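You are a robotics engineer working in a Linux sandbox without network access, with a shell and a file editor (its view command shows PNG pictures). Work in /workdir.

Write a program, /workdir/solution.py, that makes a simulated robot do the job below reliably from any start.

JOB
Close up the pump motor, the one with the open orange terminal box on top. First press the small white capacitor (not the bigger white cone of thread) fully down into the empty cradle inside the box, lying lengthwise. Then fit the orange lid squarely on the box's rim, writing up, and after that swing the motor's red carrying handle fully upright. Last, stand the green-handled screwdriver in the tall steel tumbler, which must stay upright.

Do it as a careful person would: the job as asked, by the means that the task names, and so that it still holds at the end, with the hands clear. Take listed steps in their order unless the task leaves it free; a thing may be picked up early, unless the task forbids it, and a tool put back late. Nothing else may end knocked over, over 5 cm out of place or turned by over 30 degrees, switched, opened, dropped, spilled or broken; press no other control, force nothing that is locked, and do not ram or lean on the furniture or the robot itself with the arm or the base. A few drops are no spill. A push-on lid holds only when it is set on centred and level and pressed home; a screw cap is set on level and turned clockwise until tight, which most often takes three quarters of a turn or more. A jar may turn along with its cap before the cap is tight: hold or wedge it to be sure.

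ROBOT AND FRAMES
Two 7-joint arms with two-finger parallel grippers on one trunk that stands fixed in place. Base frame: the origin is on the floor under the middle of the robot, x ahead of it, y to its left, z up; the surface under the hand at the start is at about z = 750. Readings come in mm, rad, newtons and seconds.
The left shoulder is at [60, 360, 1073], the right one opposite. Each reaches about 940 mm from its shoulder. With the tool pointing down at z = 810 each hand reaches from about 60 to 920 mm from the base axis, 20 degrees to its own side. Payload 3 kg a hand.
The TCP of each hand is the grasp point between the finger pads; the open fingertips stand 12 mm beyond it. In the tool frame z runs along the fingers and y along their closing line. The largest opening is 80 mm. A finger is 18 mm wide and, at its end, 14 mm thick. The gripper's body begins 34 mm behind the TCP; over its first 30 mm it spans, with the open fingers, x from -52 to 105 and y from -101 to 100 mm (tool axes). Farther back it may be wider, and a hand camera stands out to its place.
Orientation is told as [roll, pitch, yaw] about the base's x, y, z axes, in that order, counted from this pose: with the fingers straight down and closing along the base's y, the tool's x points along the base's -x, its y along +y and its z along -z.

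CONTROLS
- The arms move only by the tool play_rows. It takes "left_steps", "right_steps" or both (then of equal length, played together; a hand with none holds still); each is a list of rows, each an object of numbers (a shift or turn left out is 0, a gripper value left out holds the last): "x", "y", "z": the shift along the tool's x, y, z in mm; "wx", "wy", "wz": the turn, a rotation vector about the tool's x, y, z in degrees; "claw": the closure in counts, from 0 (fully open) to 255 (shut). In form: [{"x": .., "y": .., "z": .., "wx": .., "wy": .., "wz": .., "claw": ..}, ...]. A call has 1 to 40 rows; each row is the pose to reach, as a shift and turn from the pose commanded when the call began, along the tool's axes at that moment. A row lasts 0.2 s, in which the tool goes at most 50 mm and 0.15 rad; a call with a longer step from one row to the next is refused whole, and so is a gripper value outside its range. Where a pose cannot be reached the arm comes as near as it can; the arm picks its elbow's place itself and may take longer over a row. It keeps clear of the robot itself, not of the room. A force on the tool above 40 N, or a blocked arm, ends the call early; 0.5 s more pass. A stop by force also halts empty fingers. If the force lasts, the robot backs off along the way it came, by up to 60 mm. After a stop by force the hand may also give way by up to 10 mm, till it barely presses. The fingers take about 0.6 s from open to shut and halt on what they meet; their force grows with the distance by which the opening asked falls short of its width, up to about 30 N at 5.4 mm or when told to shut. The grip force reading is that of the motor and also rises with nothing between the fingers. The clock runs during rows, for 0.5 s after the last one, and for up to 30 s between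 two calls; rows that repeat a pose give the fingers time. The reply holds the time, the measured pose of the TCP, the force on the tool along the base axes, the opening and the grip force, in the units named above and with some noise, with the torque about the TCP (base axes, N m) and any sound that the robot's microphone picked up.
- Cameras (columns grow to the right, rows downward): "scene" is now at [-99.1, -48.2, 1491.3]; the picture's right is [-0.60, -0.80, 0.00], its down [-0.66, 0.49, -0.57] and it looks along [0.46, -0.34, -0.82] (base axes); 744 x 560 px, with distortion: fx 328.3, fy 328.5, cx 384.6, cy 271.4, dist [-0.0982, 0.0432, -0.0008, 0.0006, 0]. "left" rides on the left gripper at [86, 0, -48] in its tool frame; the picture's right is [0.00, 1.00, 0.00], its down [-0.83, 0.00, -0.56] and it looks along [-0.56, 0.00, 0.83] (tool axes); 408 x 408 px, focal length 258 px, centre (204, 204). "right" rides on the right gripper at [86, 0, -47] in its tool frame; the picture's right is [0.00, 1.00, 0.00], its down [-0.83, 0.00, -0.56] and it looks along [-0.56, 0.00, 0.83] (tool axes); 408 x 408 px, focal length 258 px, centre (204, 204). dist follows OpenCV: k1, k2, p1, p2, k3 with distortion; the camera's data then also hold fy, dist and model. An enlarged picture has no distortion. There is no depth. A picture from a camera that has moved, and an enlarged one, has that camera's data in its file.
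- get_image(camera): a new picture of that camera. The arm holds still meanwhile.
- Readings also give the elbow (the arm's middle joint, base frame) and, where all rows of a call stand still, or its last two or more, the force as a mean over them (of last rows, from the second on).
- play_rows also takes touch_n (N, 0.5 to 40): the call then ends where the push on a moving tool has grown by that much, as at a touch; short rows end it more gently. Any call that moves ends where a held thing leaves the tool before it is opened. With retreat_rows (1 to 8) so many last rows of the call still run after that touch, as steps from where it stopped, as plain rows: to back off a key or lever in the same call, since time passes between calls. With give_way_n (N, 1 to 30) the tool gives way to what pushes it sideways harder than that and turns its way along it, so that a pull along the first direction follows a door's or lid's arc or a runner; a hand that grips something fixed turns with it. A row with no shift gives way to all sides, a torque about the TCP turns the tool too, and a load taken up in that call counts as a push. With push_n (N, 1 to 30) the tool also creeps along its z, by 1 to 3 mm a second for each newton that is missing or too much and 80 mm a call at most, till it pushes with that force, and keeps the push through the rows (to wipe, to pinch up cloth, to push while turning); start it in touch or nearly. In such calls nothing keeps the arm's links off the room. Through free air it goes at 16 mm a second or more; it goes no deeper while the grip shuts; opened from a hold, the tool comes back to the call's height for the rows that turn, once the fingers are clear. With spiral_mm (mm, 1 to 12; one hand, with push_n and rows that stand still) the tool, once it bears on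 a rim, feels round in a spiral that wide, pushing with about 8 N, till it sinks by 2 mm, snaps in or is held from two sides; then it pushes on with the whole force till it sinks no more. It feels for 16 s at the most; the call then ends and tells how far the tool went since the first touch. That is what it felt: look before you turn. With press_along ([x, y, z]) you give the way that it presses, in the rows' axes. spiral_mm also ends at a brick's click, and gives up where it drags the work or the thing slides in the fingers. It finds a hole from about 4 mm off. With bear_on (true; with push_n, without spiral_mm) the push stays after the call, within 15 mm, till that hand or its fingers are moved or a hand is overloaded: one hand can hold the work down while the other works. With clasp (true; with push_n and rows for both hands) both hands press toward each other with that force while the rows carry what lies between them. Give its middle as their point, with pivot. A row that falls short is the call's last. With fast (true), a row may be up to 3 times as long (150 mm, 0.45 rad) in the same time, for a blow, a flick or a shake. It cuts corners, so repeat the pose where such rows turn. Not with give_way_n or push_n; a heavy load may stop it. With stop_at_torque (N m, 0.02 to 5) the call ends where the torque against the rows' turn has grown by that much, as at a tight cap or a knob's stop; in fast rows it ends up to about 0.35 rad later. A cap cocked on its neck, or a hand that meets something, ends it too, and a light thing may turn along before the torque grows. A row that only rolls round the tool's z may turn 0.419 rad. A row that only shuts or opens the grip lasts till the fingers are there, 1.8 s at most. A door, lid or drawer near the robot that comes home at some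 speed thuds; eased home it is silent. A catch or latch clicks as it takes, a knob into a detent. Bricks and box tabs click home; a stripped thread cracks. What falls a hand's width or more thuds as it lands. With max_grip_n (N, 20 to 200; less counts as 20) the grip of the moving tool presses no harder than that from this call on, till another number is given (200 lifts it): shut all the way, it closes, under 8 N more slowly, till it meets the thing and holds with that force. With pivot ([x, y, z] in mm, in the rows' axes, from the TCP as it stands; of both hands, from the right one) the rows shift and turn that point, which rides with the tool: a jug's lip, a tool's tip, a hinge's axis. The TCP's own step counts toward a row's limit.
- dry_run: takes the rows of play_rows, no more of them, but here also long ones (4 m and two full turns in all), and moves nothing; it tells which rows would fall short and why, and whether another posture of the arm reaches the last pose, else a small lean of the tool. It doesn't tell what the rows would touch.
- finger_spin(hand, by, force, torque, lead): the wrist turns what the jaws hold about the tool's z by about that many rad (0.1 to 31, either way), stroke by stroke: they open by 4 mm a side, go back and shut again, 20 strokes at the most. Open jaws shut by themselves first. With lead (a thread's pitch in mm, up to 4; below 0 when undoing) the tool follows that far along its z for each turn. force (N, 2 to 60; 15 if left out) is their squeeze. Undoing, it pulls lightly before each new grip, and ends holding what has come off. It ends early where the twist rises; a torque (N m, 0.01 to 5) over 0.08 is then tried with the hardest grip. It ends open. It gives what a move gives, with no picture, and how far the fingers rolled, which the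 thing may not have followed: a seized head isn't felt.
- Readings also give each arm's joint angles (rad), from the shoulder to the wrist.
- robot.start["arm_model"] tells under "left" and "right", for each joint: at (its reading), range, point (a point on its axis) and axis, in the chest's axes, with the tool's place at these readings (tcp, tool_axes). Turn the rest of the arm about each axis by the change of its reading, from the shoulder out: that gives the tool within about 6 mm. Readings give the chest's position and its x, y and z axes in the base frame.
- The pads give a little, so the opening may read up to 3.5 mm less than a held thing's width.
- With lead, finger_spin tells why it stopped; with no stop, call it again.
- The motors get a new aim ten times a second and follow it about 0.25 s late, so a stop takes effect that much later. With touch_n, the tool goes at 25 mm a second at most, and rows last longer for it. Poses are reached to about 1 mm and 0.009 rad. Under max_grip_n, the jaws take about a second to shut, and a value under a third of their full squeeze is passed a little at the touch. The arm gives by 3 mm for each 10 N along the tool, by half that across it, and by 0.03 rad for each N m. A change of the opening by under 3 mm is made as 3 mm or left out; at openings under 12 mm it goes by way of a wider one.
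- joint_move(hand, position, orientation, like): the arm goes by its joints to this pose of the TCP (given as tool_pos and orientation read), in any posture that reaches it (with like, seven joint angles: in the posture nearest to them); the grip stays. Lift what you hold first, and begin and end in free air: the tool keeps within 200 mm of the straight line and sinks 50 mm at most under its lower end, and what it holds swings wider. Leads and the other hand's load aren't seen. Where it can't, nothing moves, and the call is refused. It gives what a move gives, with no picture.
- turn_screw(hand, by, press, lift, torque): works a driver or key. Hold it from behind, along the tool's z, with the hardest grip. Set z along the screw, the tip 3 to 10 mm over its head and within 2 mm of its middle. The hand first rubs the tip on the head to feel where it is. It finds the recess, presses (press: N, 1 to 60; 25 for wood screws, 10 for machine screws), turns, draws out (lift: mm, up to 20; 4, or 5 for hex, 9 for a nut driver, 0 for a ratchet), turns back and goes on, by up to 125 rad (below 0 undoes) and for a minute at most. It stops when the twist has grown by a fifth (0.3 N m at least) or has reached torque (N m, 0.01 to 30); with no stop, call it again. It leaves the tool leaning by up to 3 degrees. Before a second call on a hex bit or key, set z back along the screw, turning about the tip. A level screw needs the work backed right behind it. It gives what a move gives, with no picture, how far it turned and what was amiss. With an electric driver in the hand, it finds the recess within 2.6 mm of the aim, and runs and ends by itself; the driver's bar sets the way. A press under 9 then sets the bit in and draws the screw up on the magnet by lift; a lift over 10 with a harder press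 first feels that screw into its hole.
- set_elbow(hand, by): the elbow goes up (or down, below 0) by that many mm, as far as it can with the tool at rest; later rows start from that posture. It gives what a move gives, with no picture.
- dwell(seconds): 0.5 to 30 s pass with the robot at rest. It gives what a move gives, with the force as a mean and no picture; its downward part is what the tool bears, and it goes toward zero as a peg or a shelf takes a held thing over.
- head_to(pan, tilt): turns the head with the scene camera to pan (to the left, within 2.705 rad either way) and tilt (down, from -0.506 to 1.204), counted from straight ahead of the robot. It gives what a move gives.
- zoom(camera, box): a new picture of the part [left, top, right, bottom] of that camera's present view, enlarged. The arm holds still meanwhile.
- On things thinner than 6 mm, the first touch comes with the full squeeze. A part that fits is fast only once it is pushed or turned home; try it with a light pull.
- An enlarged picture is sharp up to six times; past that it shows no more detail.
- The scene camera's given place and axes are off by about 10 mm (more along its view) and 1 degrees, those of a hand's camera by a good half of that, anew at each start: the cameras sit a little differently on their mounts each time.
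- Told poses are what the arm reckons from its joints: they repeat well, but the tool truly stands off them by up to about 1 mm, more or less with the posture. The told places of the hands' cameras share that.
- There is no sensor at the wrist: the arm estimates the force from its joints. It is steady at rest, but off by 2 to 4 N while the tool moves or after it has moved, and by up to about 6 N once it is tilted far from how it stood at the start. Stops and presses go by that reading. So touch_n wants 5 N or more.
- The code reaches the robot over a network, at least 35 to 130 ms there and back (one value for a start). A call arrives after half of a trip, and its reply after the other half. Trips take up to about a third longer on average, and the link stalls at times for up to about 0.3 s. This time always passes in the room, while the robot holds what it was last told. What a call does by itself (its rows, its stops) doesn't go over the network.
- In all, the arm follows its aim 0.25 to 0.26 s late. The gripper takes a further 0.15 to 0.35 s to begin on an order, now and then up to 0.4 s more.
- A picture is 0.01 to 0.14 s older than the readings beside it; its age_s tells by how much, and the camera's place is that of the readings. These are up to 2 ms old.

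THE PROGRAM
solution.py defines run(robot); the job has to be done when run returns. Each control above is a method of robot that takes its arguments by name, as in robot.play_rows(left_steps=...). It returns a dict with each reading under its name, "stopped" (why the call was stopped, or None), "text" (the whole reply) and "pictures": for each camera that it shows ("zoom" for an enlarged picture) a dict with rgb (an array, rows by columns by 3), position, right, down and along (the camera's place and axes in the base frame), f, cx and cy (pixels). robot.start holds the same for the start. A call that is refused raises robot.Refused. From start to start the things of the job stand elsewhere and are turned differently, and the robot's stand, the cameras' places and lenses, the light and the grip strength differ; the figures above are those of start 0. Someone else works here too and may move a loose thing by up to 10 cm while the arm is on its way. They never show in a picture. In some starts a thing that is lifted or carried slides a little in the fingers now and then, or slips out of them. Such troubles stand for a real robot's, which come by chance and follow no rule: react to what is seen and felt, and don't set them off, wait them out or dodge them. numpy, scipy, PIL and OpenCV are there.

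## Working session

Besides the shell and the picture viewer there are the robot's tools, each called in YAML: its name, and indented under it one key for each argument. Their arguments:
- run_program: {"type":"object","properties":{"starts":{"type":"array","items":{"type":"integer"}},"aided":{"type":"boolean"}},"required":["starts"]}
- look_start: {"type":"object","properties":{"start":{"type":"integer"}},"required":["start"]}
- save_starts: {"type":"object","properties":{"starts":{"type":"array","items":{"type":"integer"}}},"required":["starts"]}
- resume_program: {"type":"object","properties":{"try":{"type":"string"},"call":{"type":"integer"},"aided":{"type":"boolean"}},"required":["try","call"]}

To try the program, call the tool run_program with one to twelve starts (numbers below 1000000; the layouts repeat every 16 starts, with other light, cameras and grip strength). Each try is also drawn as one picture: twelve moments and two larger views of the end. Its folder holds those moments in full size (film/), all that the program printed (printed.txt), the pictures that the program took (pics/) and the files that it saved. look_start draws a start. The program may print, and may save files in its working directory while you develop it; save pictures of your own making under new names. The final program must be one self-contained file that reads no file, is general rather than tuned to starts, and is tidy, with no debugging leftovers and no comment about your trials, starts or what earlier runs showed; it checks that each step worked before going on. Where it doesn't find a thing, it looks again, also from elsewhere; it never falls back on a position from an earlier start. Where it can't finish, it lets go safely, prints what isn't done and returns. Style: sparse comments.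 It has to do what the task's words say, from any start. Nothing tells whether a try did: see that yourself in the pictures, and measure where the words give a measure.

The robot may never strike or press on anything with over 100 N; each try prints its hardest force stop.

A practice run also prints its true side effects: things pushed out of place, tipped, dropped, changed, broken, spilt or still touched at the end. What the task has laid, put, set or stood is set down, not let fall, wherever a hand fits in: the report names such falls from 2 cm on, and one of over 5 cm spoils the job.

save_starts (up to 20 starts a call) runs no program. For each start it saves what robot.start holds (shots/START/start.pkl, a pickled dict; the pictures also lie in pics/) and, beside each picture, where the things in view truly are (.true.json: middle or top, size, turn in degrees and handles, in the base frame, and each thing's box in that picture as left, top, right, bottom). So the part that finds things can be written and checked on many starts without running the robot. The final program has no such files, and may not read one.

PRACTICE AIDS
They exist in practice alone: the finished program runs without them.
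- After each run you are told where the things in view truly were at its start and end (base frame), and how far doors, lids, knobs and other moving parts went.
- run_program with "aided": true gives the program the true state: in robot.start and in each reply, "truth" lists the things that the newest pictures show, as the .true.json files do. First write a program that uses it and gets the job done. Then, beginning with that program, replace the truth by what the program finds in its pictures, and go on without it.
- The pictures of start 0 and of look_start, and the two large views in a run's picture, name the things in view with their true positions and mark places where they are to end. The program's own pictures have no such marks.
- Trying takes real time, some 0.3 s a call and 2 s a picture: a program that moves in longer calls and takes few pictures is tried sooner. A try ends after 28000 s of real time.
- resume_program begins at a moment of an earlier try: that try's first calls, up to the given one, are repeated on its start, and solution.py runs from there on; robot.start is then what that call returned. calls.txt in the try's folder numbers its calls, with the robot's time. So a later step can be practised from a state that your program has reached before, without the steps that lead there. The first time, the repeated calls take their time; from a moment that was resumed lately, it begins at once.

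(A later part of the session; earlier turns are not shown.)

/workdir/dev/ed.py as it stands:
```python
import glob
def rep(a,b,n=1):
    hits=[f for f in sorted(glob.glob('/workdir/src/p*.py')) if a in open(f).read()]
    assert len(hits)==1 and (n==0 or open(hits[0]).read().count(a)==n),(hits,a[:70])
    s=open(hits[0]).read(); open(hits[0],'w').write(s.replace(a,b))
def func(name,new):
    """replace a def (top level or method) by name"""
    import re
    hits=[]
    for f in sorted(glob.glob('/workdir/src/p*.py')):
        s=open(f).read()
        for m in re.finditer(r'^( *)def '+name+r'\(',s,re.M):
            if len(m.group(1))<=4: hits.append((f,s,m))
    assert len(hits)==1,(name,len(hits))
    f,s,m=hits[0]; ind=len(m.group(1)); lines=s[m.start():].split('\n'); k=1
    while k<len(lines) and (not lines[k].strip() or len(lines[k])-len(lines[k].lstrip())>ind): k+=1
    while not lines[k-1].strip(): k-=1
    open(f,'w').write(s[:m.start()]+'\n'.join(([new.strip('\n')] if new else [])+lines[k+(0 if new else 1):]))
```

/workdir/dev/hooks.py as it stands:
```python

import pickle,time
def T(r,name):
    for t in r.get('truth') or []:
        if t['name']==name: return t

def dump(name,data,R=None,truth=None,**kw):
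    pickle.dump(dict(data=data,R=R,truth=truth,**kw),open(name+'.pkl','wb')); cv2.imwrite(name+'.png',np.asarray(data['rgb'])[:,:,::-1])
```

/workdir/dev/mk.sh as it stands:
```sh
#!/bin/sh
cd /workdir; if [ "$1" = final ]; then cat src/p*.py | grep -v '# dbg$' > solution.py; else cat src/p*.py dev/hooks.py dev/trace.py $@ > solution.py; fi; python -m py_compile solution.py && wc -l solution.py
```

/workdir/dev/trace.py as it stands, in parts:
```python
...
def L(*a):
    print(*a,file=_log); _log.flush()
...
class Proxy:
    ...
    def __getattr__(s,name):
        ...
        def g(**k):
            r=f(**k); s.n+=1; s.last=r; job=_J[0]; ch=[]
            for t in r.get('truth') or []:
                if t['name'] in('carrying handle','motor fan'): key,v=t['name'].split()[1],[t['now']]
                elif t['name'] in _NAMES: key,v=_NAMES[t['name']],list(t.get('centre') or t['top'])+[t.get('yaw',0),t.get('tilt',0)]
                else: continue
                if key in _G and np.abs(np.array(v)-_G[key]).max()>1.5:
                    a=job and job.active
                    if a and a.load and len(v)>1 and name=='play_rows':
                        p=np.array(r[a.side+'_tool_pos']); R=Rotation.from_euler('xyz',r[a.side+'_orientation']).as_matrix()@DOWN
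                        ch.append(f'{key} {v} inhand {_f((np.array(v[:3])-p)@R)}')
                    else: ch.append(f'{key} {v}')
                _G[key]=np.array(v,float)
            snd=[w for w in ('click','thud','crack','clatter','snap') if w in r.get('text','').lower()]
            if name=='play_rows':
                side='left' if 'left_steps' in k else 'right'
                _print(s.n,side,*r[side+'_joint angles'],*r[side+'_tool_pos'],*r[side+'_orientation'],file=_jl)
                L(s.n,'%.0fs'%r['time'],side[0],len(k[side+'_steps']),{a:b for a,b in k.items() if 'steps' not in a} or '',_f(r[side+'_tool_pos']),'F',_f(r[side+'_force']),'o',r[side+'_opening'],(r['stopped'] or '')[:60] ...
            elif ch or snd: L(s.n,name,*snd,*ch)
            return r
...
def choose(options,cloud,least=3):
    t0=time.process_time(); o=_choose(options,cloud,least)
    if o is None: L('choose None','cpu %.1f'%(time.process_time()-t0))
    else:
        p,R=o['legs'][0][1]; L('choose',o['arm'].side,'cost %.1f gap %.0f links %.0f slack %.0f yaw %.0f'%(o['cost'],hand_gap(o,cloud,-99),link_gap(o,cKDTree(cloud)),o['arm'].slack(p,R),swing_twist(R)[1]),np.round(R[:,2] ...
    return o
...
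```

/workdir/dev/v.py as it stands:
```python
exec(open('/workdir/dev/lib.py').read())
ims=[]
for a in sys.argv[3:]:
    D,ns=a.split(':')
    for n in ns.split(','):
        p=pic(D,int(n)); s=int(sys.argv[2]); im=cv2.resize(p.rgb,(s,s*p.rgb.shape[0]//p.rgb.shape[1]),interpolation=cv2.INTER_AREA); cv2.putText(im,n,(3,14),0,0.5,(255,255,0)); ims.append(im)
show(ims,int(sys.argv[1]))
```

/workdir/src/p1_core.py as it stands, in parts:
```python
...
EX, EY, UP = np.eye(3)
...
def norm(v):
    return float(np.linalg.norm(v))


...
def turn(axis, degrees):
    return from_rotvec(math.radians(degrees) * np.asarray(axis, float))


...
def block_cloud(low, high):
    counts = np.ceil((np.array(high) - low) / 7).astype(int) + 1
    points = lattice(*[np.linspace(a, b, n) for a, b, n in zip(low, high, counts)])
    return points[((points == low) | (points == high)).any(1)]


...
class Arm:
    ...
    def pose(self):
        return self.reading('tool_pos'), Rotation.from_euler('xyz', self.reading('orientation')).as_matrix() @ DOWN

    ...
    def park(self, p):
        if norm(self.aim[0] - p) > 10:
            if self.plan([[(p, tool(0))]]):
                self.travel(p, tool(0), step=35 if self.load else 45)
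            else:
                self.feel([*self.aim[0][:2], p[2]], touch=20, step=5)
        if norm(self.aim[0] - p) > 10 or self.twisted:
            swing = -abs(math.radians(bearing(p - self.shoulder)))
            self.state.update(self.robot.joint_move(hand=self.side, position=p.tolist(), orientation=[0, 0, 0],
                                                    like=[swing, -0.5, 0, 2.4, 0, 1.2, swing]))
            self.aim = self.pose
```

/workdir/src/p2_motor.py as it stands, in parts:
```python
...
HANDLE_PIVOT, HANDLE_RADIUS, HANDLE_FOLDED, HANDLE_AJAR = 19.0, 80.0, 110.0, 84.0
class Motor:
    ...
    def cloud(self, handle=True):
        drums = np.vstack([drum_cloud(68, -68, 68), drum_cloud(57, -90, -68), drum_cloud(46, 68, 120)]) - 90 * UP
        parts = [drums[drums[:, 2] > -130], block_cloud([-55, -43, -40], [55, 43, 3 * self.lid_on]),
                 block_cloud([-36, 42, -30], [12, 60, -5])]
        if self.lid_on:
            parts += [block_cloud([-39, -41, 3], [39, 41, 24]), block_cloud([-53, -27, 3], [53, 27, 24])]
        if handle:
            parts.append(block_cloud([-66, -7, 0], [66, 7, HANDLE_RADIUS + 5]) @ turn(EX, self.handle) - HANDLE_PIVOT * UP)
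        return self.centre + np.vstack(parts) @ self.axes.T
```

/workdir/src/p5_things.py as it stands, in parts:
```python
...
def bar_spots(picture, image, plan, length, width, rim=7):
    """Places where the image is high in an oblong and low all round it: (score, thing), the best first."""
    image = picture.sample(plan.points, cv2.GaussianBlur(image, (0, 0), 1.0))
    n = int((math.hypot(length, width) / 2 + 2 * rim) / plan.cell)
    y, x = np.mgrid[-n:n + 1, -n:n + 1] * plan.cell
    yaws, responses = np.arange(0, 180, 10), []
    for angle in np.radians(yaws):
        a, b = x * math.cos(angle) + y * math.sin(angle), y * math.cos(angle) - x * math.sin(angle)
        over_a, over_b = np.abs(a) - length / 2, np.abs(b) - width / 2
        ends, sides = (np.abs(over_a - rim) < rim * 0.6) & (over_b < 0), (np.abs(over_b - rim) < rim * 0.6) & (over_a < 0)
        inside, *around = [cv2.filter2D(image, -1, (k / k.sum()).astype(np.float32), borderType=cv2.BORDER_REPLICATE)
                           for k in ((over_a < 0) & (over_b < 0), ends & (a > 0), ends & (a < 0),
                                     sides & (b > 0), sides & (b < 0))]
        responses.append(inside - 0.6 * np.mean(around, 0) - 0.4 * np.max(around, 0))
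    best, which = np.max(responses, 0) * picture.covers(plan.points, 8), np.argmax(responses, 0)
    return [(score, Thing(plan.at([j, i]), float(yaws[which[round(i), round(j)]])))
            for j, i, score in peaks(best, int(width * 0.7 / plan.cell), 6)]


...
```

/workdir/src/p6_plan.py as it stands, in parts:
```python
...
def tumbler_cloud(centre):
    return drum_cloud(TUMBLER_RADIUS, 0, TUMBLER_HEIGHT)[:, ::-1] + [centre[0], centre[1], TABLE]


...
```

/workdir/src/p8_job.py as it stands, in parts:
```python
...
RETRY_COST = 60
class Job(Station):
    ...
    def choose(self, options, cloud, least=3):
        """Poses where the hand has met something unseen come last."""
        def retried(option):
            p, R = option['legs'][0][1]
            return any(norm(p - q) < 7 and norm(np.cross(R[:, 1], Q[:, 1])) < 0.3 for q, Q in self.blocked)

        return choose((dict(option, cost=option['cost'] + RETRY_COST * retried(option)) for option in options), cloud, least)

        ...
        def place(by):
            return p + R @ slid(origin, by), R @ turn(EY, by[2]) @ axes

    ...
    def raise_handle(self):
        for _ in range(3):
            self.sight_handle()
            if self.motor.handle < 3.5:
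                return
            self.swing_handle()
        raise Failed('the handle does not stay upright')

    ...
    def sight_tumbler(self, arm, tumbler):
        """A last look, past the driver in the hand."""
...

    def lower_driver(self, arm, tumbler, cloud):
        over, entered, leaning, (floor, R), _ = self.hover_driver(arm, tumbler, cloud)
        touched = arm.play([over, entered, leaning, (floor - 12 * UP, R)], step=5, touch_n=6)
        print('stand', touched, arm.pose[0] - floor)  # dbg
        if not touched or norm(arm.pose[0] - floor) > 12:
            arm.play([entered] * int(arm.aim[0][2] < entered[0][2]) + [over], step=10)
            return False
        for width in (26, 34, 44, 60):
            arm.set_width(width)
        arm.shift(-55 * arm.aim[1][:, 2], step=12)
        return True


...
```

resume_program:
  try: "037_start204"
  call: 192

```text
start 204: the program crashed; ended at 316 s after 7 calls; force stops 0; side effects: green driver is still touched; picture: runs/038_start204/film.png
truly, at the start (base frame, mm): new capacitor middle [650.0, 18.0, 766.0], turned -90.0 degrees; capacitor cradle top [465.0, -132.0, 869.0], turned -79.0 degrees; terminal box lid middle [500.0, 65.0, 763.0], turned -90.0 degrees; terminal box rim top [479.0, -129.0, 902.0], turned -79.0 degrees; carrying handle middle [536.0, -118.0, 862.0], turned to -110.0 degrees (shut -110.0, open 0.0); green screwdriver middle [800.0, -189.0, 760.0], turned -90.0 degrees; steel tumbler middle [431.0, -395.0, 807.0], turned 176.0 degrees; stepped coil former middle [663.0, 299.0, 817.0], turned -90.0 degrees; white thread cone middle [628.0, -347.0, 777.0], turned -69.0 degrees; teal wire middle [600.0, -337.0, 761.0]; thin wire offcut middle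 [534.0, -420.0, 757.0]; thin wire offcut middle [525.0, -421.0, 755.0]; teal wire middle [597.0, -304.0, 760.0]; rusty 12 mm nut middle [556.0, -409.0, 753.0], turned -21.0 degrees; long tie bolt middle [514.0, -418.0, 753.0], turned -126.0 degrees; red pliers middle [572.0, -287.0, 756.0], turned -151.0 degrees
truly, at the end (base frame, mm): capacitor cradle top [465.0, -132.0, 869.0], turned -79.0 degrees; terminal box lid middle [479.0, -130.0, 912.0], turned -79.0 degrees; terminal box rim top [479.0, -129.0, 902.0], turned -79.0 degrees; carrying handle middle [479.0, -129.0, 945.0], turned to -0.0 degrees (shut -110.0, open 0.0); green screwdriver middle [425.0, -404.0, 836.0], turned 61.0 degrees; steel tumbler middle [431.0, -395.0, 807.0], turned 176.0 degrees; white thread middle [416.0, -353.0, 751.0]; thick cotton string middle [449.0, -342.0, 752.0]; long tie bolt middle [514.0, -418.0, 753.0], turned -126.0 degrees; thin wire offcut middle [525.0, -421.0, 755.0]; thin wire offcut middle [534.0, -420.0, 757.0]; combination spanner middle [528.0, -454.0, 754.0], turned -107.0 degrees; lid screw middle [474.0, -312.0, 753.0], turned -68.0 degrees; lid screw middle [450.0, -305.0, 753.0], turned 2.0 degrees; rusty 12 mm nut middle [556.0, -409.0, 753.0], turned -21.0 degrees; 18 mm steel washer middle [576.0, -420.0, 751.0], turned -90.0 degrees
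truly, parts that move: carrying handle turns from -110 (shut) to 0 (open) degrees: -110 at the start, -110 to 0 on the way, -0 at the end; motor fan turns from 0 (shut) to 360 (open) degrees: 0 at the start, 0 to 0 on the way, 0 at the end; pliers handle turns from 0 (shut) to 30 (open) degrees: -0 at the start, -0 to -0 on the way, -0 at the end; cooler motor shaft turns from 0 (shut) to 360 (open) degrees: -0 at the start, -0 to -0 on the way, 0 at the end
Traceback (most recent call last):
  File "solution.py", line 1926, in run
    p=Proxy(robot); _run(p); print('calls',p.n,'time %.0f'%p.last['time']); _jl.close()
                                                           ~~~~~~^^^^^^^^
KeyError: 'time'
```

resume_program:
  try: "037_start209"
  call: 158

```text
start 209: the program crashed; ended at 289 s after 7 calls; force stops 0; side effects: green driver is still touched; picture: runs/039_start209/film.png
truly, at the start (base frame, mm): new capacitor middle [616.0, 421.0, 766.0], turned -144.0 degrees; capacitor cradle top [515.0, 118.0, 869.0], turned -79.0 degrees; terminal box lid middle [510.0, 307.0, 763.0], turned -33.0 degrees; terminal box rim top [529.0, 121.0, 902.0], turned -79.0 degrees; carrying handle middle [586.0, 132.0, 862.0], turned to -110.0 degrees (shut -110.0, open 0.0); green screwdriver middle [850.0, 61.0, 760.0], turned -90.0 degrees; steel tumbler middle [486.0, -243.0, 808.0], turned 105.0 degrees; rusty casing bolt middle [514.0, 423.0, 753.0], turned 90.0 degrees; casing bolt middle [496.0, 411.0, 753.0], turned 124.0 degrees; casing bolt middle [546.0, 452.0, 753.0], turned -34.0 degrees; 13 mm steel nut middle [480.0, 395.0, 753.0], turned -90.0 degrees; motor fan middle [516.0, 190.0, 812.0], turned to 0.0 degrees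 (shut 0.0, open 360.0); brass impeller middle [485.0, 502.0, 757.0], turned -90.0 degrees; cotton string middle [579.0, 504.0, 752.0]; cotton string middle [564.0, 519.0, 753.0]; shaft seal middle [656.0, 333.0, 753.0], turned -90.0 degrees
truly, at the end (base frame, mm): capacitor cradle top [515.0, 118.0, 869.0], turned -79.0 degrees; terminal box lid middle [529.0, 120.0, 912.0], turned -79.0 degrees; terminal box rim top [529.0, 121.0, 902.0], turned -79.0 degrees; carrying handle middle [529.0, 121.0, 945.0], turned to -0.0 degrees (shut -110.0, open 0.0); green screwdriver middle [480.0, -244.0, 836.0], turned 31.0 degrees; steel tumbler middle [485.0, -242.0, 808.0], turned 105.0 degrees; combination spanner middle [578.0, -204.0, 754.0], turned -107.0 degrees; long tie bolt middle [564.0, -168.0, 753.0], turned -126.0 degrees; thin wire offcut middle [575.0, -171.0, 755.0]; steel gear middle [563.0, -353.0, 760.0], turned -90.0 degrees; thin wire offcut middle [584.0, -170.0, 757.0]; white thread middle [466.0, -104.0, 751.0]; thick cotton string middle [499.0, -92.0, 752.0]; 14 mm wrench socket middle [549.0, -393.0, 764.0], turned 129.0 degrees; combination spanner middle [623.0, -217.0, 754.0], turned -98.0 degrees; round tin middle [575.0, -372.0, 766.0], turned -90.0 degrees
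truly, parts that move: carrying handle turns from -110 (shut) to 0 (open) degrees: -110 at the start, -110 to 0 on the way, -0 at the end; motor fan turns from 0 (shut) to 360 (open) degrees: 0 at the start, 0 to 0 on the way, -0 at the end; pliers handle turns from 0 (shut) to 30 (open) degrees: -0 at the start, -0 to -0 on the way, -0 at the end
Traceback (most recent call last):
  File "solution.py", line 1926, in run
    p=Proxy(robot); _run(p); print('calls',p.n,'time %.0f'%p.last['time']); _jl.close()
                                                           ~~~~~~^^^^^^^^
KeyError: 'time'
```

```bash
cd /workdir; ls runs/038* runs/039* | grep pkl; python dev/v.py 4 380 038:3,4,5,7 039:3,4,5,7
```

```text
p003__run.pkl
p004__run.pkl
p005__run.pkl
p006__run.pkl
p007__run.pkl
p003__run.pkl
p004__run.pkl
p005__run.pkl
p006__run.pkl
p007__run.pkl
```

View /workdir/pics/v.png

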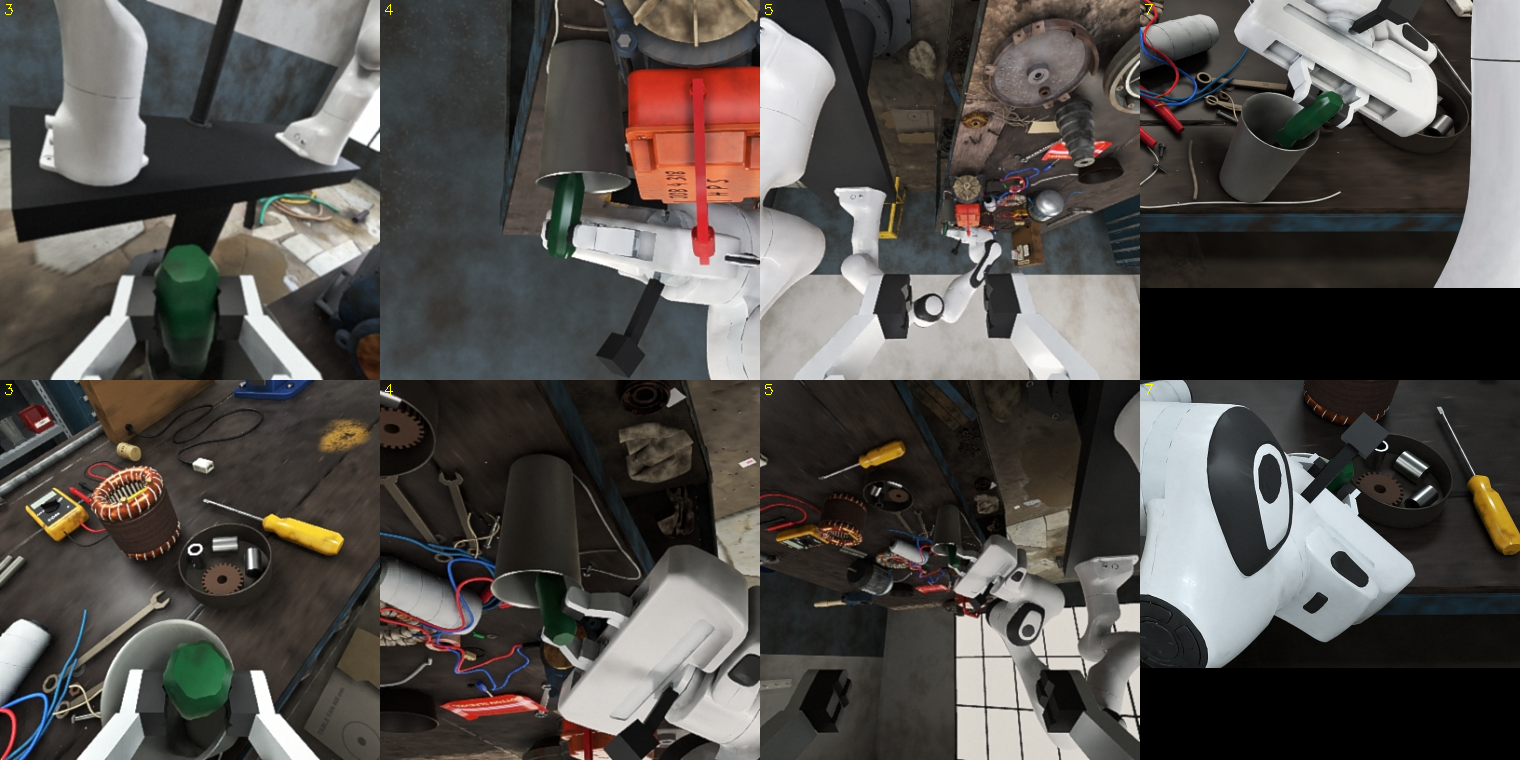

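```bash
cd /workdir; grep -h "^# stand True" runs/0[23]*/trace.txt | sed 's/.* \(-\?[0-9]*\.[0-9]*\) *\]/\1/' | awk '{printf "%.0f\n",$1}' | sort -n | uniq -c | awk '{printf "%s:%s ", $2,$1}'; sed -i "s/'time %.0f'%p.last\['time'\]/'time %.0f'%p.last.get('time',0)/" dev/trace.py
```

```text
-8:1 -5:5 -4:6 -3:8 -2:9 -1:4 -0:3 0:3 2:2 12:1 23:1 
```

```bash
cd /workdir/dev; cat > e.py <<'E'
from ed import *
rep("""        for _ in range(3):
            tumbler = self.sight_tumbler(arm, tumbler)
            if self.lower_driver(arm, tumbler, np.vstack([cloud, tumbler_cloud(tumbler.centre)])):
                break
""","""        for n in range(4):
            before, tumbler = tumbler, self.sight_tumbler(arm, tumbler)
            # A tip that sinks deep may be on the bench beside the tumbler; not so if a second look finds it in place.
            depth = 12 if n and norm(tumbler.centre - before.centre) < 8 else 5
            if self.lower_driver(arm, tumbler, np.vstack([cloud, tumbler_cloud(tumbler.centre)]), depth):
                break
""")
rep("def lower_driver(self, arm, tumbler, cloud):","def lower_driver(self, arm, tumbler, cloud, depth):")
rep("if not touched or norm(arm.pose[0] - floor) > 12:","if not touched or not -depth < arm.pose[0][2] - floor[2] < 12:")
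rep("""        return choose((dict(option, cost=option['cost'] + RETRY_COST * retried(option)) for option in options), cloud, least)""",
"""        options = [dict(option, cost=option['cost'] + RETRY_COST * retried(option)) for option in options]
        return choose(options, cloud, least)""")
rep("""            parts.append(block_cloud([-66, -7, 0], [66, 7, HANDLE_RADIUS + 5]) @ turn(EX, self.handle) - HANDLE_PIVOT * UP)""",
"""            upright = block_cloud([-66, -7, 0], [66, 7, HANDLE_RADIUS + 5])
            parts.append(upright @ turn(EX, self.handle) - HANDLE_PIVOT * UP)""")
rep("""        ends, sides = (np.abs(over_a - rim) < rim * 0.6) & (over_b < 0), (np.abs(over_b - rim) < rim * 0.6) & (over_a < 0)""",
"""        ends = (np.abs(over_a - rim) < rim * 0.6) & (over_b < 0)
        sides = (np.abs(over_b - rim) < rim * 0.6) & (over_a < 0)""")
E
python e.py; cat > trace_patch.py <<'E'
s=open('trace.py').read()
if 'joint_move' not in s:
    s=s.replace("            elif ch or snd:","            elif name=='joint_move': L(s.n,name,k['hand'],r[k['hand']+'_joint angles'],r['stopped'] or '')\n            elif ch or snd:")
    open('trace.py','w').write(s)
E
python trace_patch.py; cd ..; dev/mk.sh
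```

```text
1932 solution.py
```

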